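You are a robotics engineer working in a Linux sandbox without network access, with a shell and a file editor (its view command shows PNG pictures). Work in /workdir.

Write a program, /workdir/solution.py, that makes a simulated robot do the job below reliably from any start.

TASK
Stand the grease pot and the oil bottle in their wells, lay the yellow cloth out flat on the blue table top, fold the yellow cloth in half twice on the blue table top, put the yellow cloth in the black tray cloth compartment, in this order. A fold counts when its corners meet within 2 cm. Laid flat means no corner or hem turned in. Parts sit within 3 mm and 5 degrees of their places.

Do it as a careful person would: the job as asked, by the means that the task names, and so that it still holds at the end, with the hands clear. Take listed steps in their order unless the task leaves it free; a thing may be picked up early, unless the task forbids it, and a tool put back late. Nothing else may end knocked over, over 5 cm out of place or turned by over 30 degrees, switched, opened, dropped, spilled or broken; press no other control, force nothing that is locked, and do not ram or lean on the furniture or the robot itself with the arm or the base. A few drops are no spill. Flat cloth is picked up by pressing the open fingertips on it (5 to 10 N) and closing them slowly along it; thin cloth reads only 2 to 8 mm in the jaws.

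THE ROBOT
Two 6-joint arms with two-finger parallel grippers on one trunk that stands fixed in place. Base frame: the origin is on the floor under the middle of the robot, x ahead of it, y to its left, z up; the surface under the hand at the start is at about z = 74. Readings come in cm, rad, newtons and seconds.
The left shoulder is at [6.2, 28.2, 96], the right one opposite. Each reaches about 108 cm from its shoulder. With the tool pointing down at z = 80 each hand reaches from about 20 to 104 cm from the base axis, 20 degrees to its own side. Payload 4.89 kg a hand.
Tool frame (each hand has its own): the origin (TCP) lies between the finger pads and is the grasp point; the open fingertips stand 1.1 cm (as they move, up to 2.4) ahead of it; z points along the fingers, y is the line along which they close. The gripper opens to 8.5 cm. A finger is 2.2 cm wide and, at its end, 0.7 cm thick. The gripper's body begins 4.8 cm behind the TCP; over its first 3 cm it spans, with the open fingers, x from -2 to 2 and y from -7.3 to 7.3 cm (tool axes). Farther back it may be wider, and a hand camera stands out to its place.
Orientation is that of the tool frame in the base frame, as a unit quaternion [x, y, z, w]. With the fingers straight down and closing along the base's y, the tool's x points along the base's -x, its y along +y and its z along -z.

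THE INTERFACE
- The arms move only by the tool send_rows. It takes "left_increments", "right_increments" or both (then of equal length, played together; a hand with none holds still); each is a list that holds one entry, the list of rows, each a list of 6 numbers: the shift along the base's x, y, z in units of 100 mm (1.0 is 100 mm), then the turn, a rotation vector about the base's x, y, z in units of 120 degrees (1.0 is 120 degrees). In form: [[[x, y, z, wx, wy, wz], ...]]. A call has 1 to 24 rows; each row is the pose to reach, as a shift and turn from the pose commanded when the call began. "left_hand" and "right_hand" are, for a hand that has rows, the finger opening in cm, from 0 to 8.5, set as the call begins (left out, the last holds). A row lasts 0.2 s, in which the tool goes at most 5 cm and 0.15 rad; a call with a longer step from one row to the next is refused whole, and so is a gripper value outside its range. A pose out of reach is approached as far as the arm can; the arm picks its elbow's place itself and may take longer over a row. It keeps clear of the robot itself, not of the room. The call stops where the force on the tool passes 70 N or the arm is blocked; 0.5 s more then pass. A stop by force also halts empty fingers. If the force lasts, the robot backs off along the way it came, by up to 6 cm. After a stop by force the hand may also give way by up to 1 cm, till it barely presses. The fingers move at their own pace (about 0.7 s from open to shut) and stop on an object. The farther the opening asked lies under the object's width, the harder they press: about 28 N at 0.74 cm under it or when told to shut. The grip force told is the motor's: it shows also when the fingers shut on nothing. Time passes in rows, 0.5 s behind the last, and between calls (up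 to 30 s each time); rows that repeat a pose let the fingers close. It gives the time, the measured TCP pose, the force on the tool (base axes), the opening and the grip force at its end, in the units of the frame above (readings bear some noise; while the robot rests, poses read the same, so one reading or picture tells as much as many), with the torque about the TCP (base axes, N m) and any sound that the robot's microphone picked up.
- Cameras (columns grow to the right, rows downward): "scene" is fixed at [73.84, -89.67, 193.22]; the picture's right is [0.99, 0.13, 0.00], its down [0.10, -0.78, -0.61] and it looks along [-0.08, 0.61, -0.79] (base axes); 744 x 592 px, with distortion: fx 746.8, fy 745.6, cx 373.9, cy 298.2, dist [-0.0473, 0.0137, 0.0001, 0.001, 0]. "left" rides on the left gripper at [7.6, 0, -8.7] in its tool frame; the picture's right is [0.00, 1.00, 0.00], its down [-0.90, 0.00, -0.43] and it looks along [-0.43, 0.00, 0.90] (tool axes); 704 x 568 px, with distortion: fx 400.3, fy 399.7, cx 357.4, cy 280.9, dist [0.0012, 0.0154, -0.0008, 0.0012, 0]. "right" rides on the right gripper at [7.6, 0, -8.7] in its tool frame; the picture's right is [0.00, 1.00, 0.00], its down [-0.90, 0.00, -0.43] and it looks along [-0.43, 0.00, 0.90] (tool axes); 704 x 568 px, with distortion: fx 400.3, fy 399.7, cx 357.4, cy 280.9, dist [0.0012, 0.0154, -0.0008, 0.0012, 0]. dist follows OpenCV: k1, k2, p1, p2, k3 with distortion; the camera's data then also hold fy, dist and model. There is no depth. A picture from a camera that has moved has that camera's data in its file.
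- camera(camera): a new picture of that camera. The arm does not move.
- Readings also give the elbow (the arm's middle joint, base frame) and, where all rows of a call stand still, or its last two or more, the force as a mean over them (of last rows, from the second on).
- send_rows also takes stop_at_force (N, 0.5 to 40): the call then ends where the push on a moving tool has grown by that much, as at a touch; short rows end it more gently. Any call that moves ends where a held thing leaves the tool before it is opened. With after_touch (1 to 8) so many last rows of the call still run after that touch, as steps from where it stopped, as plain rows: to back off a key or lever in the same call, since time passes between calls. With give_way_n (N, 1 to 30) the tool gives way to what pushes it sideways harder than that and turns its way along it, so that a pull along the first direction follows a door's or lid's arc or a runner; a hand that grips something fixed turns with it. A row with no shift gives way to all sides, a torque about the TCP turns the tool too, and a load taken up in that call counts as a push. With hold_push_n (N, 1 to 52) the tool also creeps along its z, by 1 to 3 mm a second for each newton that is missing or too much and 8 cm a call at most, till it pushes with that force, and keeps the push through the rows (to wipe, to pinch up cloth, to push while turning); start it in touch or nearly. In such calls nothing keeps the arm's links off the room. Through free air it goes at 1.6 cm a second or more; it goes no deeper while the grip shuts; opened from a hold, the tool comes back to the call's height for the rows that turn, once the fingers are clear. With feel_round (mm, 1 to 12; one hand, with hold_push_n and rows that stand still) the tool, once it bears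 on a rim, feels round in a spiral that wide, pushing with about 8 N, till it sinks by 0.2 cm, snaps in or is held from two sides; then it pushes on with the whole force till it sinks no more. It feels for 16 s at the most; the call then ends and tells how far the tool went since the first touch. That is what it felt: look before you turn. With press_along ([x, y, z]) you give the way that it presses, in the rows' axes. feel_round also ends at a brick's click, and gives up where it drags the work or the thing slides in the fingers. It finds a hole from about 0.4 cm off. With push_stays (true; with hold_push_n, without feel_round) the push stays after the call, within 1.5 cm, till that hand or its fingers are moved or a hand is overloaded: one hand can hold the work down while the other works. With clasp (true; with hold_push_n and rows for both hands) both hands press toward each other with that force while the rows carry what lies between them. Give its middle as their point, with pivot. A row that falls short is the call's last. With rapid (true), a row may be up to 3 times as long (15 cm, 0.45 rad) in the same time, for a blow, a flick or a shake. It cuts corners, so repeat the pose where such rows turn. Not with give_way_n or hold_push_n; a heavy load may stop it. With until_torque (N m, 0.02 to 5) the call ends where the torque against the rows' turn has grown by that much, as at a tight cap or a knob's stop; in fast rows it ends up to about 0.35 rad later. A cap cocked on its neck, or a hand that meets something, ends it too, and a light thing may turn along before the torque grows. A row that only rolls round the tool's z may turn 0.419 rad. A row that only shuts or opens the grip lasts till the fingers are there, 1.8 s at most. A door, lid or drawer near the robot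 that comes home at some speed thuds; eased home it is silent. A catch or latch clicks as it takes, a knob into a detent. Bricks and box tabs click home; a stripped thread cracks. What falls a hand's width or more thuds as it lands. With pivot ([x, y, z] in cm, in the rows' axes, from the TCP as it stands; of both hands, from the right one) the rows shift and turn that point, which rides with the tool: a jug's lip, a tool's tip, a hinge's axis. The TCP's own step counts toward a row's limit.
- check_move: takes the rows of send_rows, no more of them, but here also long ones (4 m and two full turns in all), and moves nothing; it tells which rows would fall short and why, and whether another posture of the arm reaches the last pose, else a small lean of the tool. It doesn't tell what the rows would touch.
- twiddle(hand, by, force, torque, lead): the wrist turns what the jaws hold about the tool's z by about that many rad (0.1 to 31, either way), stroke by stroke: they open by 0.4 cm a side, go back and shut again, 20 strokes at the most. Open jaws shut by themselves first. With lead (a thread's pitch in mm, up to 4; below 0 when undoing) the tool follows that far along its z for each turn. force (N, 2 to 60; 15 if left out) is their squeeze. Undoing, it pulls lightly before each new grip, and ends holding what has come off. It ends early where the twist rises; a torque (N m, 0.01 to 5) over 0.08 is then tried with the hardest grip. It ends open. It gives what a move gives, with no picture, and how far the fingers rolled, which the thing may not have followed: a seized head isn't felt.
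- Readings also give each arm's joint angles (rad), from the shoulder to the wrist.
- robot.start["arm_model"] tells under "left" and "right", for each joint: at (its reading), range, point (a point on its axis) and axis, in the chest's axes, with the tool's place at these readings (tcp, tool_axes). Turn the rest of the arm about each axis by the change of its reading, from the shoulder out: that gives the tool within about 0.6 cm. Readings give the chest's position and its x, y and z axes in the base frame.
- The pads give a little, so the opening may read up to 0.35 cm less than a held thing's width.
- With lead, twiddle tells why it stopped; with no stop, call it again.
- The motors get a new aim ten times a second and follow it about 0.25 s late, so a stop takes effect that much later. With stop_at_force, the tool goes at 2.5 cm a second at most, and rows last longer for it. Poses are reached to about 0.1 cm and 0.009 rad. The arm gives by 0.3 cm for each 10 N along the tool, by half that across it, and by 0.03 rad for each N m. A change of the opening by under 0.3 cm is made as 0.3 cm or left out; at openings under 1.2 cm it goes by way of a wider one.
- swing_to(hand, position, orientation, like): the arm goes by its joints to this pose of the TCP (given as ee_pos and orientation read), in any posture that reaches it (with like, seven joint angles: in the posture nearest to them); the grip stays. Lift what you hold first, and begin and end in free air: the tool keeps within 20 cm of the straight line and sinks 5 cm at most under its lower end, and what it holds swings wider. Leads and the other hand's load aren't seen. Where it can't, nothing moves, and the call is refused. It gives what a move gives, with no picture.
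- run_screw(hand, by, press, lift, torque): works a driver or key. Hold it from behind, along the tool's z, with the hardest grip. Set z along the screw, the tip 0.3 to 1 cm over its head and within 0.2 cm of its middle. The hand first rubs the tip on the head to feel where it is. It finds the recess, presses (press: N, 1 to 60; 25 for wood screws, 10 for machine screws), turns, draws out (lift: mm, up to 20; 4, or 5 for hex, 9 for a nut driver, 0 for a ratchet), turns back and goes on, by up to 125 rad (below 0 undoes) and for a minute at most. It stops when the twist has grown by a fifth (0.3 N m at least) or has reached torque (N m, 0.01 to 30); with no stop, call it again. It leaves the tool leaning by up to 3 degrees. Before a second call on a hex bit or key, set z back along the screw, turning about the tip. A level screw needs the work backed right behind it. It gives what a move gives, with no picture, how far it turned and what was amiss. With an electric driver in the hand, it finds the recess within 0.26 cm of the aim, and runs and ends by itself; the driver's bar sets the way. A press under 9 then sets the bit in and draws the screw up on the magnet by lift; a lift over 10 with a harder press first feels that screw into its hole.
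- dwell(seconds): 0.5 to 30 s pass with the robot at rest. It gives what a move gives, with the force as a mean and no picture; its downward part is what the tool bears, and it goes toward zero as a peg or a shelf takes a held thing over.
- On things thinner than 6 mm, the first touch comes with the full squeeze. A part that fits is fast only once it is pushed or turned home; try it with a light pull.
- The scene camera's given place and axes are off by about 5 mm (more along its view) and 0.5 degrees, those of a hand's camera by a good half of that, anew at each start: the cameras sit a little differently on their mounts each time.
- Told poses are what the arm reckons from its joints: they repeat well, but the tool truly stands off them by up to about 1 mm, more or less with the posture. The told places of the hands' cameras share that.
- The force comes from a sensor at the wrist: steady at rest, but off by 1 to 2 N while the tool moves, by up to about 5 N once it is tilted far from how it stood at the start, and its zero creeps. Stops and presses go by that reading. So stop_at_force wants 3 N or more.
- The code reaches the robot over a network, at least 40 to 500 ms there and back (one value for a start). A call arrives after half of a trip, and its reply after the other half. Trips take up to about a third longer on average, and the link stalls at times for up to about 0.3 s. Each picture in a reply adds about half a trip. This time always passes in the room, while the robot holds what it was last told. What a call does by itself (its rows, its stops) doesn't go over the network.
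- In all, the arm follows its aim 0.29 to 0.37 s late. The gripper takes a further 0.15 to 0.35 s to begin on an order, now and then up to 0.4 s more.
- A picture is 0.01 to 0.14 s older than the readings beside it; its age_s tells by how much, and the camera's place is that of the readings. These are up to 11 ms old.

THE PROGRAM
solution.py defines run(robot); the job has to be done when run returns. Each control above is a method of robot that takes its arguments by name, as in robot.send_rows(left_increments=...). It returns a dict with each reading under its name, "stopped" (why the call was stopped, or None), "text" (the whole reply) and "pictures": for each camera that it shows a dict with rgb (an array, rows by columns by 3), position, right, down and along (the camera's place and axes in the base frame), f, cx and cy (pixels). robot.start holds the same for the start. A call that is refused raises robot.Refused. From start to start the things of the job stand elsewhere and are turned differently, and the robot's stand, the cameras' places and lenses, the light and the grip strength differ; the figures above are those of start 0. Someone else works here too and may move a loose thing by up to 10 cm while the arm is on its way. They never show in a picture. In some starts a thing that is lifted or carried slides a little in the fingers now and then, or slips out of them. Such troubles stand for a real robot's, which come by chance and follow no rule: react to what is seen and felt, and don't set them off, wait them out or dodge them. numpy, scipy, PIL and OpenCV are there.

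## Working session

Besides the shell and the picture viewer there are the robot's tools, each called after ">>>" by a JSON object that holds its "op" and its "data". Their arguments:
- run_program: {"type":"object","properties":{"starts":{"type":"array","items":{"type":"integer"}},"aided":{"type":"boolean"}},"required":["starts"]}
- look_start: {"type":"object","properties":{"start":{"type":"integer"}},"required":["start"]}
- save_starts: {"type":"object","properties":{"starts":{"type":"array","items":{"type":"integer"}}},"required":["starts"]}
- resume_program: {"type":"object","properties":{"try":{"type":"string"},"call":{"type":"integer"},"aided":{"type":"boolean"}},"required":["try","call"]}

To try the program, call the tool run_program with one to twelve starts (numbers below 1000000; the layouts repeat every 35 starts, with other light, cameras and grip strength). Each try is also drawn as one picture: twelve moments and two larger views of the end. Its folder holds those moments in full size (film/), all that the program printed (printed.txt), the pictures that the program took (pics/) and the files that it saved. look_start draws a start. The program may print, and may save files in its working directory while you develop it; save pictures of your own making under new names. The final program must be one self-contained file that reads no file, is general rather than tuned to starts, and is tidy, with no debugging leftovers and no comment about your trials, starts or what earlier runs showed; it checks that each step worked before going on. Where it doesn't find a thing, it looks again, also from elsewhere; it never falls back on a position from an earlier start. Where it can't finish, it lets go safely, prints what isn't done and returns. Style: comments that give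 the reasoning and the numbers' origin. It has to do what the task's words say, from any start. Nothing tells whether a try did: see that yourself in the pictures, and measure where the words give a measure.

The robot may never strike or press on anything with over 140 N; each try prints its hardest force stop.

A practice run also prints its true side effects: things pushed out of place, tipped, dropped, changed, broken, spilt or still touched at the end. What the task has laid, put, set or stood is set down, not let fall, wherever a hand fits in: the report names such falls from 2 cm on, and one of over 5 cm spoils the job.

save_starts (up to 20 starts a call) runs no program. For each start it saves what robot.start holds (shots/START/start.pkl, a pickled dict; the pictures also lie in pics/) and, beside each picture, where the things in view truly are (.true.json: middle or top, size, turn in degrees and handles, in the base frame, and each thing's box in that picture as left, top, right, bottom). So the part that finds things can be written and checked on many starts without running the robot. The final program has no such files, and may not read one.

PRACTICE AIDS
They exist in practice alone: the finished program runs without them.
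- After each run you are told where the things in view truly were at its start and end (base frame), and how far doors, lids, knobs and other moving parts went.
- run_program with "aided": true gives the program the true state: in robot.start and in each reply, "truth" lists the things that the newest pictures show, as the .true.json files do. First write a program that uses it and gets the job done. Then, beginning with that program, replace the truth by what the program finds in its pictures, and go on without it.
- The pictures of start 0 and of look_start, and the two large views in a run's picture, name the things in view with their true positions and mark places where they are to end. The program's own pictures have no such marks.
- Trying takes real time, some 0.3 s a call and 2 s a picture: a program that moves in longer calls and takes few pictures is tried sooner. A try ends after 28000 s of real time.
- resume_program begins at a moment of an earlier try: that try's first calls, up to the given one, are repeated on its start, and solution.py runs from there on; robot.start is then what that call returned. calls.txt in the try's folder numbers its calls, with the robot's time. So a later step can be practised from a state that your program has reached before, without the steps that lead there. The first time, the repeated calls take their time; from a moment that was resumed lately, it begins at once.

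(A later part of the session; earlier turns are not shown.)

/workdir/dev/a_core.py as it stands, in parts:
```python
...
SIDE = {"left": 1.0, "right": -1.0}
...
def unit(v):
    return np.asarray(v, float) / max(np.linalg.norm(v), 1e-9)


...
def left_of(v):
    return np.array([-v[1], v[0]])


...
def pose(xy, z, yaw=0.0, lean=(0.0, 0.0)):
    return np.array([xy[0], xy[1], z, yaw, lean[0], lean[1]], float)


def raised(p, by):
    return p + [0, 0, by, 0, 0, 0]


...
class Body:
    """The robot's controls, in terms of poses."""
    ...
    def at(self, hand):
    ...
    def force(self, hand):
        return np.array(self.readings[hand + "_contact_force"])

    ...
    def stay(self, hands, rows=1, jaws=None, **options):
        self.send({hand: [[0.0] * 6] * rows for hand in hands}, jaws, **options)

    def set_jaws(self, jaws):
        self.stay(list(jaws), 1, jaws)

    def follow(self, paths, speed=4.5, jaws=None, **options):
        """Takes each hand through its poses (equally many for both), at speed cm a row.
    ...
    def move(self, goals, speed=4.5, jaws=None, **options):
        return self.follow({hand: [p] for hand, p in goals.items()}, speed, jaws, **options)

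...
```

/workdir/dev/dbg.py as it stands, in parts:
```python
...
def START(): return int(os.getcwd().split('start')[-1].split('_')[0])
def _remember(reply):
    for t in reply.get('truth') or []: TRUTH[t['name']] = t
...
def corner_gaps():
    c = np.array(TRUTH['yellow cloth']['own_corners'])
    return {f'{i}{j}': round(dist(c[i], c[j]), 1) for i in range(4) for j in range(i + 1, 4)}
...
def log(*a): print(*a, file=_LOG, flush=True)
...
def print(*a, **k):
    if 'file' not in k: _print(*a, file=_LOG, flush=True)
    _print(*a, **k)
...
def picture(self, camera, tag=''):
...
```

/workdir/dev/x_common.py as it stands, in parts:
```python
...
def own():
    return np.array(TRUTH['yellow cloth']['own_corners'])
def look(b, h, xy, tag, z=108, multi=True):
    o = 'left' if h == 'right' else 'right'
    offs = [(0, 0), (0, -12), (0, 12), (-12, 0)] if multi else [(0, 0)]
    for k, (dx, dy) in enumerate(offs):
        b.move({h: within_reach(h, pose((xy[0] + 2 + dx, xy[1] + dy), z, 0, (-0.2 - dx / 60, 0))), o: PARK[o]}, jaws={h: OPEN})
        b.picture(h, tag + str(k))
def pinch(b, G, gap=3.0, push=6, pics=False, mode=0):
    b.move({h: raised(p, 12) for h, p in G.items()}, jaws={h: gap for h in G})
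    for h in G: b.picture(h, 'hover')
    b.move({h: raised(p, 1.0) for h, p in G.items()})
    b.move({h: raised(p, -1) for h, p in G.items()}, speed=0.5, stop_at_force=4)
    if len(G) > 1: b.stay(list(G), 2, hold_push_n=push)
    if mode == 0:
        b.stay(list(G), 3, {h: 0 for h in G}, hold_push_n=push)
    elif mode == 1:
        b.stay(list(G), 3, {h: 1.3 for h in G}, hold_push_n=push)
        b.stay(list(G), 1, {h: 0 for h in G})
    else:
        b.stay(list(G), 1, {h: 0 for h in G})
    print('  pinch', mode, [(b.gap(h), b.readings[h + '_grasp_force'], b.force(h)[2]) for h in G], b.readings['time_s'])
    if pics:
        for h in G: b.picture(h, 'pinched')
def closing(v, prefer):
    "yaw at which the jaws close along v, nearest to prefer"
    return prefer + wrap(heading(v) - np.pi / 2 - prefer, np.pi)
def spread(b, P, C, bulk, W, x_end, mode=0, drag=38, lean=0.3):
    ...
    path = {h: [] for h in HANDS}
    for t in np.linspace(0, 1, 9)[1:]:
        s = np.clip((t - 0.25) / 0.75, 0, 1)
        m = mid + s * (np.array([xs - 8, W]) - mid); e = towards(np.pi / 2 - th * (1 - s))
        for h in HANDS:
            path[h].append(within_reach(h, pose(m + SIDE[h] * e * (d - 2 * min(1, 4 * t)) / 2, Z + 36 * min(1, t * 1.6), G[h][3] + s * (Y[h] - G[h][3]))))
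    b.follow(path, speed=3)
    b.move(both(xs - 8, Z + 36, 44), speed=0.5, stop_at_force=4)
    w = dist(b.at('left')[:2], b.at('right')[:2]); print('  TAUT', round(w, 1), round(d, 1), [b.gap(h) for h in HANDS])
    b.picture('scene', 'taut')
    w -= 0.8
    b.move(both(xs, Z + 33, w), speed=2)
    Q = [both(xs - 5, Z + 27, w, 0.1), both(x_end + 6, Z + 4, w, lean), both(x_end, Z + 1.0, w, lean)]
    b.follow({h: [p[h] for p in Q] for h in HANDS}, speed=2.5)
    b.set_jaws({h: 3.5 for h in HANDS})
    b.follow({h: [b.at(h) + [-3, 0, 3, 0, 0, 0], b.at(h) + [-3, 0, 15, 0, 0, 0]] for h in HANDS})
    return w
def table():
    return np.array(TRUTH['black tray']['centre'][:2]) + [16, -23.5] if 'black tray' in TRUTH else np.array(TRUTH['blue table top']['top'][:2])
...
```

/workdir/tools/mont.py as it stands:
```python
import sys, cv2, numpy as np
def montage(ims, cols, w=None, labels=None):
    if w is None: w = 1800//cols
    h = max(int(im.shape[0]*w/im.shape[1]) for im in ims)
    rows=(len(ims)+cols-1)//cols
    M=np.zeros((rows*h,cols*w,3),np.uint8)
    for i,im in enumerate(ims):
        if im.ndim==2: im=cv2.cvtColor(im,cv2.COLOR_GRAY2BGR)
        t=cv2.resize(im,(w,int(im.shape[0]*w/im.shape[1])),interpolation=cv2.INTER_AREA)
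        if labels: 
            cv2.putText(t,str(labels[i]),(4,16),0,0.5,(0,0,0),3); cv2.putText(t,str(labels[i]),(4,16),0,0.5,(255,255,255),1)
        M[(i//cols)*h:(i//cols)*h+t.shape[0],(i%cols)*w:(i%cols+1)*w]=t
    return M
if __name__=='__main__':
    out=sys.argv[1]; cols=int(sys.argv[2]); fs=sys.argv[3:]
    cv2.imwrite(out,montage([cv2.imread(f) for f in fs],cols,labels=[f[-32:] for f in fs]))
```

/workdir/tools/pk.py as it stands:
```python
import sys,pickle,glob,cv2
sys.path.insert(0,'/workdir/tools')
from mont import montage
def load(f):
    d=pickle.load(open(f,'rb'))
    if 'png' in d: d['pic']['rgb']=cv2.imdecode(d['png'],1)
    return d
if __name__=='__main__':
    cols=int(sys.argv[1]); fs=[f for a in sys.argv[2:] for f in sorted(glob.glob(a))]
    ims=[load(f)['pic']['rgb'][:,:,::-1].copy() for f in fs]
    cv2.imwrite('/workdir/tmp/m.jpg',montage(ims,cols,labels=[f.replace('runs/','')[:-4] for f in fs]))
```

```bash
cd /workdir && python3 tools/pk.py 4 'runs/008_start43/p0[12]*' 'runs/008_start78/p0[12]*hover*' 'runs/008_start148/p01[689]*' && for s in 8 43 78 113 148 183 218 253; do grep -n "pinch" runs/008_start$s/printed.txt | head -3 | cut -c1-150; echo; done
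```

```text
1:  pinch 2 [(0.17, 42.7, np.float64(9.2)), (0.19, 42.7, np.float64(5.3))] 11.0
5:  pinch 2 [(0.17, 42.9, np.float64(9.2)), (0.0, 32.0, np.float64(4.5))] 43.4
11:  pinch 2 [(0.0, 34.7, np.float64(-0.4)), (0.0, 34.4, np.float64(0.2))] 82.8

1:  pinch 2 [(0.16, 24.0, np.float64(6.2)), (0.23, 23.8, np.float64(6.0))] 9.5
5:  pinch 2 [(0.29, 23.7, np.float64(9.4)), (0.0, 19.6, np.float64(4.1))] 41.9
11:  pinch 2 [(0.0, 19.1, np.float64(-0.1)), (0.0, 19.5, np.float64(0.8))] 75.5

1:  pinch 2 [(0.17, 37.3, np.float64(7.3)), (0.24, 38.0, np.float64(5.6))] 9.5
5:  pinch 2 [(0.17, 38.1, np.float64(4.6)), (0.0, 30.6, np.float64(4.7))] 41.5
11:  pinch 2 [(0.0, 30.7, np.float64(-0.1)), (0.0, 29.9, np.float64(0.2))] 76.3

1:  pinch 2 [(0.15, 23.4, np.float64(6.1)), (0.22, 22.8, np.float64(7.0))] 11.0
5:  pinch 2 [(0.15, 22.8, np.float64(5.1)), (0.0, 18.4, np.float64(4.6))] 47.7
11:  pinch 2 [(0.0, 18.6, np.float64(0.6)), (0.0, 17.3, np.float64(0.2))] 89.0

1:  pinch 2 [(0.15, 24.0, np.float64(5.5)), (0.25, 23.3, np.float64(5.7))] 9.7
5:  pinch 2 [(0.2, 23.6, np.float64(5.5)), (0.25, 24.3, np.float64(6.6))] 42.9
11:  pinch 2 [(0.0, 18.4, np.float64(4.3)), (0.47, 3.6, np.float64(4.8))] 81.5

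1:  pinch 2 [(0.16, 31.2, np.float64(7.8)), (0.24, 32.1, np.float64(8.1))] 10.6
5:  pinch 2 [(0.24, 32.3, np.float64(8.5)), (0.0, 25.9, np.float64(6.0))] 45.9
11:  pinch 2 [(0.73, 13.7, np.float64(4.5)), (0.43, 3.4, np.float64(5.8))] 91.9

1:  pinch 2 [(0.16, 43.8, np.float64(5.5)), (0.19, 43.8, np.float64(8.4))] 9.6
5:  pinch 2 [(0.16, 43.7, np.float64(4.8)), (0.0, 31.8, np.float64(4.5))] 40.9
11:  pinch 2 [(0.19, 44.2, np.float64(6.5)), (0.0, 32.0, np.float64(3.8))] 79.2

1:  pinch 2 [(0.17, 39.1, np.float64(6.0)), (0.21, 38.2, np.float64(6.2))] 10.7
5:  pinch 2 [(0.17, 39.0, np.float64(5.5)), (0.0, 31.3, np.float64(4.8))] 45.0
11:  pinch 2 [(0.0, 31.3, np.float64(2.2)), (0.0, 29.4, np.float64(-1.0))] 84.8
```

View /workdir/tmp/m.jpg

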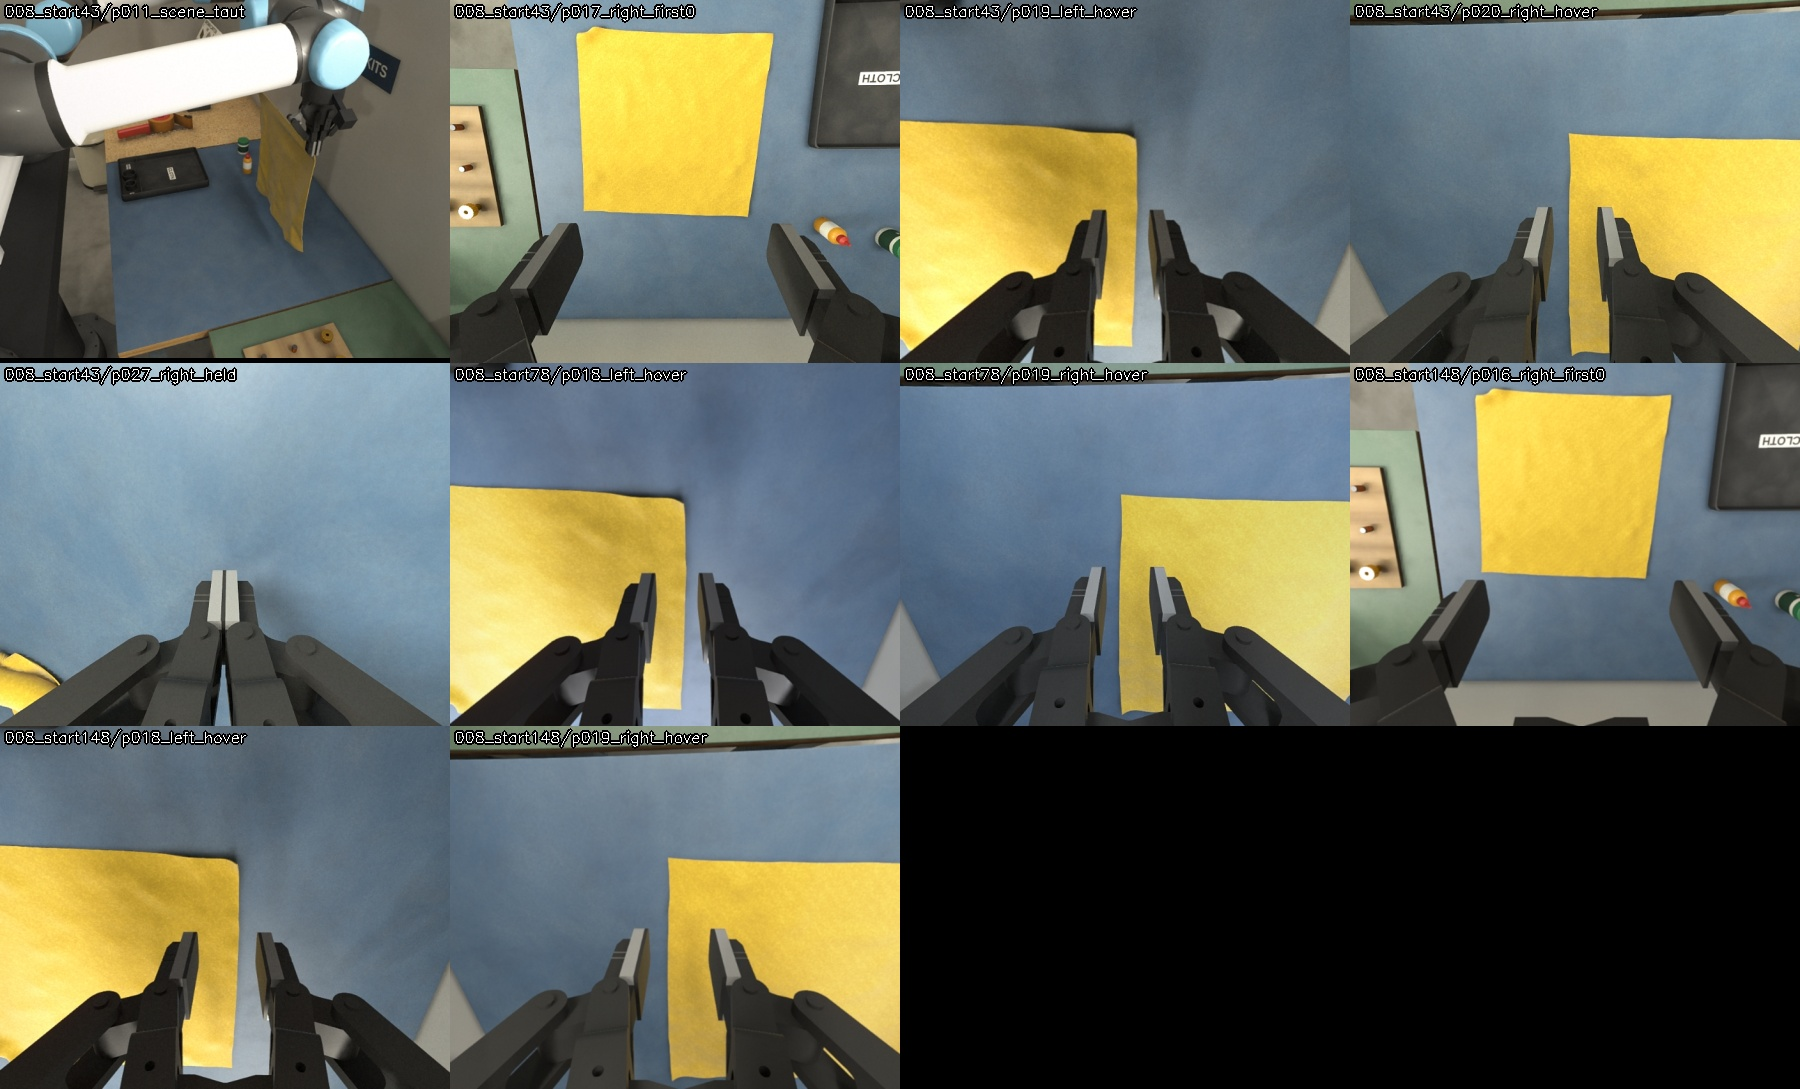

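```bash
cd /workdir && cat > dev/e6.py <<'EOF'
def first_lay(b):
    tab = table(); W = tab[1] - 10; x_end = 46
    c = own(); m = np.array(TRUTH['yellow cloth']['centre'][:2])
    C = [unit(m - c[k, :2]) for k in (3, 2)]; P = [c[k, :2] + 1.2 * u for k, u in zip((3, 2), C)]
    spread(b, P, C, m, W, x_end, mode=2, lean=0.7)
    look(b, 'right', (x_end + 15, W), 'first', multi=False); print(TRUTH['yellow cloth']['lies_open'], corner_gaps())
    return W
def trial(b, S, rng, name):
    "S: hand -> (point on hem, inward)"
    G, V = {}, {}
    mode = rng.choice(['plain', 'push', 'steps']); push = rng.choice([5, 9])
    for h, (q, n) in S.items():
        gap, depth = [(2.2, 1.7), (3.0, 2.5), (3.0, 1.5), (4.0, 3.0), (2.0, 2.4), (3.0, 3.5)][rng.integers(6)]
        lean = rng.choice([0, 0, 0.06, 0.12, 0.25])
        y = closing(n, -SIDE[h] * 1.57 if abs(n[0]) > 0.7 else 0)
        G[h] = pose(q + (depth - gap / 2) * n, Z + lean * (gap / 2 + 0.7), y, lean * n); V[h] = (gap, depth, float(lean))
    H = list(G)
    b.move({h: raised(p, 5) for h, p in G.items()}, jaws={h: V[h][0] for h in G})
    b.move({h: raised(p, 0.8) for h, p in G.items()})
    b.move({h: raised(p, -1) for h, p in G.items()}, speed=0.5, stop_at_force=4)
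    b.stay(H, 2, hold_push_n=int(push))
    if mode == 'plain': b.stay(H, 1, {h: 0 for h in H})
    elif mode == 'push': b.stay(H, 3, {h: 0 for h in H}, hold_push_n=int(push))
    else:
        b.stay(H, 1, {h: 1.3 for h in H}); b.stay(H, 2, hold_push_n=int(push)); b.stay(H, 1, {h: 0 for h in H})
    g1 = {h: (b.gap(h), b.readings[h + '_grasp_force'], float(b.force(h)[2])) for h in H}
    P = {h: b.at(h) for h in H}
    b.move({h: P[h] + [*(S[h][1] * 0.5), 3, 0, 0, 0] for h in H})
    for h in H:
        b.picture(h, f'{name}_{mode}_{V[h][0]}_{V[h][1]}_{V[h][2]}')
        log('RES', name, h, mode, push, *V[h], *g1[h], b.gap(h), b.readings[h + '_grasp_force'], TRUTH['yellow cloth']['top_z'] if 'yellow cloth' in TRUTH else 0)
    b.move({h: P[h] + [0, 0, 0.8, 0, *(0.5 * S[h][1])] for h in H})
    b.set_jaws({h: 2.0 for h in H})
    b.follow({h: [b.at(h) + [*(-3 * S[h][1]), 1, 0, 0, 0], b.at(h) + [*(-2 * S[h][1]), 9, 0, *(-0.5 * S[h][1])]] for h in H})
    b.picture(H[0], 'after')
def frame():
    c = own()[:, :2]; o = np.argsort(c[:, 0])
    nl, nr = sorted(o[:2], key=lambda k: -c[k, 1]); fl, fr = sorted(o[2:], key=lambda k: -c[k, 1])
    return c[nl], c[nr], c[fl], c[fr]
def run(robot):
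    b = Body(robot); _remember(robot.start); rng = np.random.default_rng(START())
    first_lay(b)
    for name, far, s in (('farC', 1, 1.4), ('nearC', 0, 1.4), ('farH', 1, 6.5), ('nearH', 0, 6.5)):
        nl, nr, fl, fr = frame(); a, c = (fl, fr) if far else (nl, nr)
        e = unit(c - a); n = left_of(e) * (-1 if far else 1)
        trial(b, {'left': (a + s * e, n), 'right': (c - s * e, n)}, rng, name)
    for t in (0.3, 0.7):
        nl, nr, fl, fr = frame()
        trial(b, {'left': (nl + t * (fl - nl), -left_of(unit(fl - nl))), 'right': (nr + (1 - t) * (fr - nr), left_of(unit(fr - nr)))}, rng, 'side')
EOF
cat dev/a_core.py dev/dbg.py dev/x_common.py dev/e6.py | sed "s/print('  pinch'/log('  pinch'/; s/print('  TAUT'/log('  TAUT'/" > solution.py
```

```text
(no output)
```

>>> {"op": "run_program", "data": {"starts": [8,43,78,113,148,183,218,253,288,323,358,393], "aided": true}}

```text
start 8: the program ran to its end; ended at 129 s after 92 calls; force stops 0; side effects: none; picture: runs/009_start8/film.png
truly, at the start (base frame, cm): grease pot middle [80.8, 28.7, 76.7], turned -154.0 degrees; oil bottle middle [78.1, 16.1, 78.2], turned 113.0 degrees; yellow cloth middle [65.0, -6.3, 76.1], its own corners [[70.3, -15.7, 75.8], [66.1, -4.8, 74.1], [67.4, 5.9, 74.5], [52.6, -9.9, 74.1]], 25% lying open; blue table top top [64.8, -1.3, 74.0], turned 90.0 degrees; black tray cloth compartment top [52.0, 22.2, 74.4], turned 90.0 degrees; brown carton right bottom flap middle [38.3, 75.0, 74.5], turned to -0.0 degrees (shut 90.0, open 0.0); brown carton back bottom flap middle [37.9, 78.0, 75.1], turned to 0.0 degrees (shut 90.0, open 0.0); red tape gun middle [50.2, 54.4, 76.9], turned 10.0 degrees; brown carton back wall middle [46.8, 78.0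, 75.1], turned to 178.0 degrees (shut 90.0, open 0.0); brown carton back top flap middle [55.7, 78.0, 75.1], turned to 0.0 degrees (shut 90.0, open 0.0); order label middle [69.3, 72.0, 81.5], turned -90.0 degrees; brown carton front bottom flap middle [37.9, 94.0, 74.2], turned to 0.0 degrees (shut 90.0, open 0.0); brown carton left bottom flap middle [38.3, 97.0, 74.8], turned to 0.0 degrees (shut 90.0, open 0.0); copper choke middle [66.5, -48.5, 75.8], turned -90.0 degrees; copper choke middle [59.5, -48.5, 75.8], turned -90.0 degrees; thumb nut middle [74.0, -48.5, 76.3], turned -90.0 degrees
truly, at the end (base frame, cm): grease pot middle [80.8, 28.7, 76.7], turned -154.0 degrees; oil bottle middle [78.1, 16.1, 78.2], turned 113.0 degrees; yellow cloth middle [60.0, -13.0, 74.3], its own corners [[74.0, -28.7, 74.1], [75.0, 2.8, 74.8], [45.2, 1.8, 74.1], [46.4, -27.1, 74.1]], 89% lying open; blue table top top [64.8, -1.3, 74.0], turned 90.0 degrees; black tray cloth compartment top [52.0, 22.2, 74.4], turned 90.0 degrees; copper choke middle [59.5, -48.5, 75.8], turned -90.0 degrees; copper choke middle [66.5, -48.5, 75.8], turned -90.0 degrees; black tray middle [48.8, 22.2, 75.5], turned -90.0 degrees; thumb nut middle [74.0, -48.5, 76.3], turned -90.0 degrees; motor brush middle [66.5, -54.7, 75.7], turned -90.0 degrees; thumb nut middle [74.0, -54.5, 76.3], turned -90.0 degrees; motor parts board middle [67.0, -58.0, 75.3], turned -90.0 degrees; motor brush middle [66.5, -60.5, 75.7], turned -90.0 degrees; bearing cap middle [73.8, -60.5, 75.6], turned -90.0 degrees; motor bearing middle [59.5, -67.0, 75.3], turned -90.0 degrees; brush clip middle [66.2, -66.8, 75.5], turned -90.0 degrees
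truly, parts that move: brown carton right bottom flap turns from 90 (shut) to 0 (open) degrees: -0 at the start, -0 to -0 on the way, -0 at the end; brown carton back bottom flap turns from 90 (shut) to 0 (open) degrees: 0 at the start, 0 to 0 on the way, 0 at the end; brown carton back wall turns from 90 (shut) to 0 (open) degrees: 178 at the start, 178 to 178 on the way, 178 at the end; brown carton back top flap turns from 90 (shut) to 0 (open) degrees: 0 at the start, 0 to 0 on the way, 0 at the end; brown carton front bottom flap turns from 90 (shut) to 0 (open) degrees: 0 at the start, 0 to 0 on the way, 0 at the end; brown carton left bottom flap turns from 90 (shut) to 0 (open) degrees: 0 at the start, 0 to 0 on the way, 0 at the end
0.98 {'01': 30.8, '02': 44.8, '03': 29.6, '12': 31.1, '13': 41.0, '23': 30.0}

start 43: the program ran to its end; ended at 130 s after 90 calls; force stops 0; side effects: none; picture: runs/009_start43/film.png
truly, at the start (base frame, cm): grease pot middle [80.8, 28.7, 76.7], turned -154.0 degrees; oil bottle middle [78.1, 16.1, 78.2], turned 113.0 degrees; yellow cloth middle [65.0, -6.3, 76.1], its own corners [[70.3, -15.7, 75.8], [66.1, -4.8, 74.1], [67.4, 5.9, 74.5], [52.6, -9.9, 74.1]], 25% lying open; blue table top top [64.8, -1.3, 74.0], turned 90.0 degrees; black tray cloth compartment top [52.0, 22.2, 74.4], turned 90.0 degrees; black tray middle [48.8, 22.2, 75.5], turned -90.0 degrees; red tape gun middle [50.2, 54.4, 76.9], turned 10.0 degrees
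truly, at the end (base frame, cm): grease pot middle [80.8, 28.7, 76.7], turned -154.0 degrees; oil bottle middle [78.1, 16.1, 78.2], turned 113.0 degrees; yellow cloth middle [61.7, -12.4, 74.1], its own corners [[76.6, -28.6, 74.1], [76.6, 3.0, 75.0], [46.9, 3.8, 74.7], [47.2, -26.5, 74.1]], 98% lying open; blue table top top [64.8, -1.3, 74.0], turned 90.0 degrees; black tray cloth compartment top [52.0, 22.2, 74.4], turned 90.0 degrees; copper choke middle [59.5, -48.5, 75.8], turned -90.0 degrees; copper choke middle [66.5, -48.5, 75.8], turned -90.0 degrees; thumb nut middle [74.0, -48.5, 76.3], turned -90.0 degrees; black tray middle [48.8, 22.2, 75.5], turned -90.0 degrees; thumb nut middle [74.0, -54.5, 76.3], turned -90.0 degrees; motor parts board middle [67.0, -58.0, 75.3], turned -90.0 degrees
0.98 {'01': 30.9, '02': 44.9, '03': 29.6, '12': 31.1, '13': 40.9, '23': 29.8}

start 78: the program ran to its end; ended at 126 s after 92 calls; force stops 0; side effects: none; picture: runs/009_start78/film.png
truly, at the start (base frame, cm): grease pot middle [80.8, 28.7, 76.7], turned -154.0 degrees; oil bottle middle [78.1, 16.1, 78.2], turned 113.0 degrees; yellow cloth middle [65.0, -6.2, 76.1], its own corners [[70.4, -15.7, 75.8], [66.1, -4.8, 74.1], [67.4, 5.9, 74.5], [52.6, -9.9, 74.1]], 25% lying open; blue table top top [64.8, -1.3, 74.0], turned 90.0 degrees; black tray cloth compartment top [52.0, 22.2, 74.4], turned 90.0 degrees; black tray middle [48.8, 22.2, 75.5], turned -90.0 degrees; red tape gun middle [50.2, 54.4, 76.9], turned 10.0 degrees
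truly, at the end (base frame, cm): grease pot middle [80.8, 28.7, 76.7], turned -154.0 degrees; oil bottle middle [78.1, 16.1, 78.2], turned 113.0 degrees; yellow cloth middle [59.5, -13.1, 74.1], its own corners [[73.9, -30.0, 74.2], [75.9, 1.3, 74.8], [44.8, 3.2, 74.1], [44.5, -26.2, 74.1]], 97% lying open; blue table top top [64.8, -1.3, 74.0], turned 90.0 degrees; black tray cloth compartment top [52.0, 22.2, 74.4], turned 90.0 degrees; copper choke middle [59.5, -48.5, 75.8], turned -90.0 degrees; copper choke middle [66.5, -48.5, 75.8], turned -90.0 degrees; brush clip middle [59.5, -54.7, 75.5], turned -90.0 degrees; black tray middle [48.8, 22.2, 75.5], turned -90.0 degrees; thumb nut middle [74.0, -48.5, 76.3], turned -90.0 degrees; motor brush middle [66.5, -54.7, 75.7], turned -90.0 degrees; thumb nut middle [74.0, -54.5, 76.3], turned -90.0 degrees; motor bearing middle [59.5, -61.0, 75.3], turned -90.0 degrees; motor parts board middle [67.0, -58.0, 75.3], turned -90.0 degrees; bearing cap middle [73.8, -60.5, 75.6], turned -90.0 degrees
0.98 {'01': 31.0, '02': 44.9, '03': 30.5, '12': 31.1, '13': 42.0, '23': 30.3}

start 113: the program ran to its end; ended at 168 s after 96 calls; force stops 0; side effects: none; picture: runs/009_start113/film.png
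truly, at the start (base frame, cm): grease pot middle [80.8, 28.7, 76.7], turned -154.0 degrees; oil bottle middle [78.1, 16.1, 78.2], turned 113.0 degrees; yellow cloth middle [65.0, -6.3, 76.1], its own corners [[70.3, -15.7, 75.8], [66.1, -4.8, 74.1], [67.4, 5.9, 74.5], [52.6, -9.9, 74.1]], 25% lying open; blue table top top [64.8, -1.3, 74.0], turned 90.0 degrees; black tray cloth compartment top [52.0, 22.2, 74.4], turned 90.0 degrees; red tape gun middle [50.2, 54.4, 76.9], turned 10.0 degrees; black tray middle [48.8, 22.2, 75.5], turned -90.0 degrees; order label middle [69.3, 72.0, 81.5], turned -90.0 degrees; copper choke middle [59.5, -48.5, 75.8], turned -90.0 degrees
truly, at the end (base frame, cm): grease pot middle [80.8, 28.7, 76.7], turned -154.0 degrees; oil bottle middle [78.1, 16.1, 78.2], turned 113.0 degrees; yellow cloth middle [61.0, -12.8, 74.2], its own corners [[74.8, -29.9, 74.1], [76.8, 1.0, 74.4], [47.2, 4.2, 74.1], [45.4, -26.5, 74.1]], 91% lying open; blue table top top [64.8, -1.3, 74.0], turned 90.0 degrees; black tray cloth compartment top [52.0, 22.2, 74.4], turned 90.0 degrees; copper choke middle [59.5, -48.5, 75.8], turned -90.0 degrees; copper choke middle [66.5, -48.5, 75.8], turned -90.0 degrees; brush clip middle [59.5, -54.7, 75.5], turned -90.0 degrees; thumb nut middle [74.0, -48.5, 76.3], turned -90.0 degrees; black tray middle [48.8, 22.2, 75.5], turned -90.0 degrees; motor brush middle [66.5, -54.7, 75.7], turned -90.0 degrees; thumb nut middle [74.0, -54.5, 76.3], turned -90.0 degrees; motor parts board middle [67.0, -58.0, 75.3], turned -90.0 degrees
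0.98 {'01': 30.9, '02': 44.9, '03': 29.7, '12': 31.1, '13': 41.1, '23': 30.0}

start 148: the program ran to its end; ended at 132 s after 92 calls; force stops 0; side effects: none; picture: runs/009_start148/film.png
truly, at the start (base frame, cm): grease pot middle [80.8, 28.7, 76.7], turned -154.0 degrees; oil bottle middle [78.1, 16.1, 78.2], turned 113.0 degrees; yellow cloth middle [65.0, -6.3, 76.1], its own corners [[70.3, -15.7, 75.8], [66.1, -4.8, 74.1], [67.4, 5.9, 74.5], [52.6, -9.9, 74.1]], 25% lying open; blue table top top [64.8, -1.3, 74.0], turned 90.0 degrees; black tray cloth compartment top [52.0, 22.2, 74.4], turned 90.0 degrees; black tray middle [48.8, 22.2, 75.5], turned -90.0 degrees; red tape gun middle [50.2, 54.4, 76.9], turned 10.0 degrees
truly, at the end (base frame, cm): grease pot middle [80.8, 28.7, 76.7], turned -154.0 degrees; oil bottle middle [78.1, 16.1, 78.2], turned 113.0 degrees; yellow cloth middle [58.6, -12.4, 74.3], its own corners [[72.8, -29.4, 74.2], [73.9, 1.3, 75.5], [47.5, 4.6, 74.1], [45.2, -25.0, 74.1]], 86% lying open; blue table top top [64.8, -1.3, 74.0], turned 90.0 degrees; black tray cloth compartment top [52.0, 22.2, 74.4], turned 90.0 degrees; copper choke middle [59.5, -48.5, 75.8], turned -90.0 degrees; copper choke middle [66.5, -48.5, 75.8], turned -90.0 degrees; black tray middle [48.8, 22.2, 75.5], turned -90.0 degrees; brush clip middle [59.5, -54.7, 75.5], turned -90.0 degrees; thumb nut middle [74.0, -48.5, 76.3], turned -90.0 degrees; motor brush middle [66.5, -54.7, 75.7], turned -90.0 degrees; thumb nut middle [74.0, -54.5, 76.3], turned -90.0 degrees; motor parts board middle [67.0, -58.0, 75.3], turned -90.0 degrees; motor bearing middle [59.5, -61.0, 75.3], turned -90.0 degrees; motor brush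 middle [66.5, -60.5, 75.7], turned -90.0 degrees; bearing cap middle [73.8, -60.5, 75.6], turned -90.0 degrees
0.98 {'01': 31.0, '02': 45.0, '03': 29.5, '12': 31.1, '13': 40.8, '23': 29.8}

start 183: the program ran to its end; ended at 153 s after 92 calls; force stops 0; side effects: none; picture: runs/009_start183/film.png
truly, at the start (base frame, cm): grease pot middle [80.8, 28.7, 76.7], turned -154.0 degrees; oil bottle middle [78.1, 16.1, 78.2], turned 113.0 degrees; yellow cloth middle [65.0, -6.3, 76.1], its own corners [[70.3, -15.7, 75.8], [66.1, -4.8, 74.1], [67.4, 5.9, 74.5], [52.6, -9.9, 74.1]], 25% lying open; blue table top top [64.8, -1.3, 74.0], turned 90.0 degrees; black tray cloth compartment top [52.0, 22.2, 74.4], turned 90.0 degrees; black tray middle [48.8, 22.2, 75.5], turned -90.0 degrees; red tape gun middle [50.2, 54.4, 76.9], turned 10.0 degrees; copper choke middle [59.5, -48.5, 75.8], turned -90.0 degrees
truly, at the end (base frame, cm): grease pot middle [80.8, 28.7, 76.7], turned -154.0 degrees; oil bottle middle [78.1, 16.1, 78.2], turned 113.0 degrees; yellow cloth middle [59.8, -12.5, 74.2], its own corners [[74.1, -29.2, 74.1], [76.0, 1.7, 74.8], [45.7, 4.3, 74.2], [44.5, -25.6, 74.1]], 96% lying open; blue table top top [64.8, -1.3, 74.0], turned 90.0 degrees; black tray cloth compartment top [52.0, 22.2, 74.4], turned 90.0 degrees; copper choke middle [59.5, -48.5, 75.8], turned -90.0 degrees; copper choke middle [66.5, -48.5, 75.8], turned -90.0 degrees; brush clip middle [59.5, -54.7, 75.5], turned -90.0 degrees; black tray middle [48.8, 22.2, 75.5], turned -90.0 degrees; thumb nut middle [74.0, -48.5, 76.3], turned -90.0 degrees; motor brush middle [66.5, -54.7, 75.7], turned -90.0 degrees; thumb nut middle [74.0,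 -54.5, 76.3], turned -90.0 degrees; motor parts board middle [67.0, -58.0, 75.3], turned -90.0 degrees; motor bearing middle [59.5, -61.0, 75.3], turned -90.0 degrees; motor brush middle [66.5, -60.5, 75.7], turned -90.0 degrees; bearing cap middle [73.8, -60.5, 75.6], turned -90.0 degrees
0.98 {'01': 30.9, '02': 44.8, '03': 30.3, '12': 31.1, '13': 41.7, '23': 30.2}

start 218: the program ran to its end; ended at 129 s after 94 calls; force stops 0; side effects: none; picture: runs/009_start218/film.png
truly, at the start (base frame, cm): grease pot middle [80.8, 28.7, 76.7], turned -154.0 degrees; oil bottle middle [78.1, 16.1, 78.2], turned 113.0 degrees; yellow cloth middle [65.0, -6.3, 76.1], its own corners [[70.3, -15.7, 75.8], [66.1, -4.8, 74.1], [67.4, 5.9, 74.5], [52.6, -9.9, 74.1]], 25% lying open; blue table top top [64.8, -1.3, 74.0], turned 90.0 degrees; black tray cloth compartment top [52.0, 22.2, 74.4], turned 90.0 degrees; red tape gun middle [50.2, 54.4, 76.9], turned 10.0 degrees; copper choke middle [66.5, -48.5, 75.8], turned -90.0 degrees; copper choke middle [59.5, -48.5, 75.8], turned -90.0 degrees; thumb nut middle [74.0, -48.5, 76.3], turned -90.0 degrees; order label middle [69.3, 72.0, 81.5], turned -90.0 degrees; black tray middle [48.8, 22.2, 75.5], turned -90.0 degrees; motor brush middle [66.5, -54.7, 75.7], turned -90.0 degrees; thumb nut middle [74.0, -54.5, 76.3], turned -90.0 degrees; brush clip middle [59.5, -54.7, 75.5], turned -90.0 degrees; label feeder middle [71.9, 72.0, 77.7], turned -90.0 degrees
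truly, at the end (base frame, cm): grease pot middle [80.8, 28.7, 76.7], turned -154.0 degrees; oil bottle middle [78.1, 16.1, 78.2], turned 113.0 degrees; yellow cloth middle [58.8, -12.6, 74.3], its own corners [[73.7, -29.1, 74.1], [74.0, 2.4, 74.7], [45.6, 3.2, 74.1], [46.5, -26.3, 74.4]], 88% lying open; blue table top top [64.8, -1.3, 74.0], turned 90.0 degrees; black tray cloth compartment top [52.0, 22.4, 74.4], turned 90.0 degrees; copper choke middle [59.5, -48.5, 75.8], turned -90.0 degrees; copper choke middle [66.5, -48.5, 75.8], turned -90.0 degrees; brush clip middle [59.5, -54.7, 75.5], turned -90.0 degrees; black tray middle [48.8, 22.3, 75.5], turned -90.0 degrees; thumb nut middle [74.0, -48.5, 76.3], turned -90.0 degrees; motor brush middle [66.5, -54.7, 75.7], turned -90.0 degrees; thumb nut middle [74.0, -54.5, 76.3], turned -90.0 degrees; motor parts board middle [67.0, -58.0, 75.3], turned -90.0 degrees; motor bearing middle [59.5, -61.0, 75.3], turned -90.0 degrees; motor brush middle [66.5, -60.5, 75.7], turned -90.0 degrees; bearing cap middle [73.8, -60.5, 75.6], turned -90.0 degrees
0.98 {'01': 30.9, '02': 44.9, '03': 29.6, '12': 31.2, '13': 40.9, '23': 29.8}

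start 253: the program ran to its end; ended at 154 s after 92 calls; force stops 1, the hardest at 70 N; side effects: none; picture: runs/009_start253/film.png
truly, at the start (base frame, cm): grease pot middle [80.8, 28.7, 76.7], turned -154.0 degrees; oil bottle middle [78.1, 16.1, 78.2], turned 113.0 degrees; yellow cloth middle [65.0, -6.3, 76.1], its own corners [[70.3, -15.7, 75.8], [66.1, -4.8, 74.1], [67.4, 5.9, 74.5], [52.6, -9.9, 74.1]], 25% lying open; blue table top top [64.8, -1.3, 74.0], turned 90.0 degrees; black tray cloth compartment top [52.0, 22.2, 74.4], turned 90.0 degrees; red tape gun middle [50.2, 54.4, 76.9], turned 10.0 degrees; black tray middle [48.8, 22.2, 75.5], turned -90.0 degrees; order label middle [69.3, 72.0, 81.5], turned -90.0 degrees; label feeder middle [71.9, 72.0, 77.7], turned -90.0 degrees; copper choke middle [59.5, -48.5, 75.8], turned -90.0 degrees
truly, at the end (base frame, cm): grease pot middle [80.8, 28.7, 76.7], turned -154.0 degrees; oil bottle middle [78.1, 16.1, 78.2], turned 113.0 degrees; yellow cloth middle [59.5, -13.5, 74.2], its own corners [[73.9, -30.3, 74.1], [75.6, 0.8, 75.2], [44.8, 2.5, 74.3], [45.4, -25.9, 74.2]], 94% lying open; blue table top top [64.8, -1.3, 74.0], turned 90.0 degrees; black tray cloth compartment top [52.0, 22.2, 74.4], turned 90.0 degrees; copper choke middle [59.5, -48.5, 75.8], turned -90.0 degrees; copper choke middle [66.5, -48.5, 75.8], turned -90.0 degrees; brush clip middle [59.5, -54.7, 75.5], turned -90.0 degrees; black tray middle [48.8, 22.2, 75.5], turned -90.0 degrees; thumb nut middle [74.0, -48.5, 76.3], turned -90.0 degrees; thumb nut middle [74.0, -54.5, 76.3], turned -90.0 degrees; motor parts board middle [67.0, -58.0, 75.3], turned -90.0 degrees; motor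 bearing middle [59.5, -61.0, 75.3], turned -90.0 degrees; motor bearing middle [59.5, -67.0, 75.3], turned -90.0 degrees; brush clip middle [66.2, -66.8, 75.5], turned -90.0 degrees
0.98 {'01': 30.9, '02': 45.0, '03': 29.6, '12': 31.2, '13': 40.9, '23': 29.9}

start 288: the program ran to its end; ended at 153 s after 92 calls; force stops 0; side effects: none; picture: runs/009_start288/film.png
truly, at the start (base frame, cm): grease pot middle [80.8, 28.7, 76.7], turned -154.0 degrees; oil bottle middle [78.1, 16.1, 78.2], turned 113.0 degrees; yellow cloth middle [65.0, -6.2, 76.1], its own corners [[70.4, -15.7, 75.8], [66.1, -4.8, 74.1], [67.4, 5.9, 74.5], [52.6, -9.9, 74.1]], 25% lying open; blue table top top [64.8, -1.3, 74.0], turned 90.0 degrees; black tray cloth compartment top [52.0, 22.2, 74.4], turned 90.0 degrees; black tray middle [48.8, 22.2, 75.5], turned -90.0 degrees; red tape gun middle [50.2, 54.4, 76.9], turned 10.0 degrees
truly, at the end (base frame, cm): grease pot middle [80.8, 28.7, 76.7], turned -154.0 degrees; oil bottle middle [78.1, 16.1, 78.2], turned 113.0 degrees; yellow cloth middle [59.7, -12.9, 74.3], its own corners [[73.5, -30.1, 74.2], [69.0, 0.5, 76.5], [47.2, 4.4, 74.2], [45.0, -25.4, 74.1]], 86% lying open; blue table top top [64.8, -1.3, 74.0], turned 90.0 degrees; copper choke middle [59.5, -48.5, 75.8], turned -90.0 degrees; black tray middle [48.8, 22.2, 75.5], turned -90.0 degrees; copper choke middle [66.5, -48.5, 75.8], turned -90.0 degrees; thumb nut middle [74.0, -48.5, 76.3], turned -90.0 degrees; motor brush middle [66.5, -54.7, 75.7], turned -90.0 degrees; thumb nut middle [74.0, -54.5, 76.3], turned -90.0 degrees; motor parts board middle [67.0, -58.0, 75.3], turned -90.0 degrees
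0.98 {'01': 30.9, '02': 44.8, '03': 30.0, '12': 31.1, '13': 41.4, '23': 29.9}

start 323: the program ran to its end; ended at 160 s after 94 calls; force stops 0; side effects: none; picture: runs/009_start323/film.png
truly, at the start (base frame, cm): grease pot middle [80.8, 28.7, 76.7], turned -154.0 degrees; oil bottle middle [78.1, 16.1, 78.2], turned 113.0 degrees; yellow cloth middle [65.0, -6.2, 76.1], its own corners [[70.4, -15.7, 75.8], [66.1, -4.8, 74.1], [67.4, 5.9, 74.5], [52.6, -9.9, 74.1]], 25% lying open; blue table top top [64.8, -1.3, 74.0], turned 90.0 degrees; black tray cloth compartment top [52.0, 22.2, 74.4], turned 90.0 degrees; black tray middle [48.8, 22.2, 75.5], turned -90.0 degrees; red tape gun middle [50.2, 54.4, 76.9], turned 10.0 degrees; copper choke middle [66.5, -48.5, 75.8], turned -90.0 degrees; copper choke middle [59.5, -48.5, 75.8], turned -90.0 degrees; thumb nut middle [74.0, -48.5, 76.3], turned -90.0 degrees
truly, at the end (base frame, cm): grease pot middle [80.8, 28.7, 76.7], turned -154.0 degrees; oil bottle middle [78.1, 16.1, 78.2], turned 113.0 degrees; yellow cloth middle [59.3, -12.3, 74.2], its own corners [[75.4, -27.9, 74.2], [71.9, 3.7, 74.6], [44.4, 3.5, 74.3], [45.7, -27.0, 74.1]], 94% lying open; blue table top top [64.8, -1.3, 74.0], turned 90.0 degrees; black tray cloth compartment top [52.0, 22.2, 74.4], turned 90.0 degrees; copper choke middle [66.5, -48.5, 75.8], turned -90.0 degrees; brush clip middle [59.5, -54.7, 75.5], turned -90.0 degrees; thumb nut middle [74.0, -48.5, 76.3], turned -90.0 degrees; black tray middle [48.8, 22.2, 75.5], turned -90.0 degrees; motor brush middle [66.5, -54.7, 75.7], turned -90.0 degrees; thumb nut middle [74.0, -54.5, 76.3], turned -90.0 degrees; motor parts board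 middle [67.0, -58.0, 75.3], turned -90.0 degrees; motor bearing middle [59.5, -61.0, 75.3], turned -90.0 degrees; bearing cap middle [73.8, -60.5, 75.6], turned -90.0 degrees; motor bearing middle [59.5, -67.0, 75.3], turned -90.0 degrees; mixer armature middle [73.2, -66.5, 81.9], turned -90.0 degrees
0.98 {'01': 30.9, '02': 44.8, '03': 29.5, '12': 31.2, '13': 41.0, '23': 29.8}

start 358: the program ran to its end; ended at 158 s after 92 calls; force stops 0; side effects: none; picture: runs/009_start358/film.png
truly, at the start (base frame, cm): grease pot middle [80.8, 28.7, 76.7], turned -154.0 degrees; oil bottle middle [78.1, 16.1, 78.2], turned 113.0 degrees; yellow cloth middle [65.0, -6.2, 76.1], its own corners [[70.4, -15.7, 75.8], [66.1, -4.8, 74.1], [67.4, 5.9, 74.5], [52.6, -9.9, 74.1]], 25% lying open; blue table top top [64.8, -1.3, 74.0], turned 90.0 degrees; black tray cloth compartment top [52.0, 22.2, 74.4], turned 90.0 degrees; black tray middle [48.8, 22.2, 75.5], turned -90.0 degrees; red tape gun middle [50.2, 54.4, 76.9], turned 10.0 degrees
truly, at the end (base frame, cm): oil bottle middle [78.1, 16.1, 78.2], turned 113.0 degrees; yellow cloth middle [61.4, -12.0, 74.2], its own corners [[74.2, -28.3, 74.4], [78.3, 1.7, 74.5], [47.8, 4.9, 74.1], [44.8, -26.5, 74.1]], 95% lying open; blue table top top [64.8, -1.3, 74.0], turned 90.0 degrees; copper choke middle [59.5, -48.5, 75.8], turned -90.0 degrees; copper choke middle [66.5, -48.5, 75.8], turned -90.0 degrees; brush clip middle [59.5, -54.7, 75.5], turned -90.0 degrees; thumb nut middle [74.0, -48.5, 76.3], turned -90.0 degrees; black tray middle [48.8, 22.2, 75.5], turned -90.0 degrees; motor brush middle [66.5, -54.7, 75.7], turned -90.0 degrees; thumb nut middle [74.0, -54.5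, 76.3], turned -90.0 degrees; motor parts board middle [67.0, -58.0, 75.3], turned -90.0 degrees; motor brush middle [66.5, -60.5, 75.7], turned -90.0 degrees; bearing cap middle [73.8, -60.5, 75.6], turned -90.0 degrees; mixer armature middle [73.2, -66.5, 81.9], turned -90.0 degrees
0.98 {'01': 31.0, '02': 44.9, '03': 29.9, '12': 31.1, '13': 41.4, '23': 30.1}

start 393: the program ran to its end; ended at 165 s after 96 calls; force stops 0; side effects: none; picture: runs/009_start393/film.png
truly, at the start (base frame, cm): grease pot middle [80.8, 28.7, 76.7], turned -154.0 degrees; oil bottle middle [78.1, 16.1, 78.2], turned 113.0 degrees; yellow cloth middle [65.0, -6.3, 76.1], its own corners [[70.3, -15.7, 75.8], [66.1, -4.8, 74.1], [67.4, 5.9, 74.5], [52.6, -9.9, 74.1]], 25% lying open; blue table top top [64.8, -1.3, 74.0], turned 90.0 degrees; black tray cloth compartment top [52.0, 22.2, 74.4], turned 90.0 degrees; red tape gun middle [50.2, 54.4, 76.9], turned 10.0 degrees; black tray middle [48.8, 22.2, 75.5], turned -90.0 degrees; order label middle [69.3, 72.0, 81.5], turned -90.0 degrees; copper choke middle [59.5, -48.5, 75.8], turned -90.0 degrees
truly, at the end (base frame, cm): grease pot middle [80.8, 28.7, 76.7], turned -154.0 degrees; oil bottle middle [78.1, 16.1, 78.2], turned 113.0 degrees; yellow cloth middle [60.1, -13.6, 74.4], its own corners [[72.9, -31.2, 74.3], [74.5, -1.5, 75.8], [46.9, 3.9, 74.2], [45.6, -26.6, 74.1]], 84% lying open; blue table top top [64.8, -1.3, 74.0], turned 90.0 degrees; black tray cloth compartment top [52.0, 22.2, 74.4], turned 90.0 degrees; copper choke middle [66.5, -48.5, 75.8], turned -90.0 degrees; thumb nut middle [74.0, -48.5, 76.3], turned -90.0 degrees; motor brush middle [66.5, -54.7,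 75.7], turned -90.0 degrees; black tray middle [48.8, 22.2, 75.5], turned -90.0 degrees; thumb nut middle [74.0, -54.5, 76.3], turned -90.0 degrees; motor bearing middle [59.5, -61.0, 75.3], turned -90.0 degrees; motor parts board middle [67.0, -58.0, 75.3], turned -90.0 degrees; motor brush middle [66.5, -60.5, 75.7], turned -90.0 degrees; bearing cap middle [73.8, -60.5, 75.6], turned -90.0 degrees; motor bearing middle [59.5, -67.0, 75.3], turned -90.0 degrees; brush clip middle [66.2, -66.8, 75.5], turned -90.0 degrees
0.98 {'01': 31.0, '02': 45.0, '03': 29.6, '12': 31.2, '13': 40.9, '23': 29.9}
```

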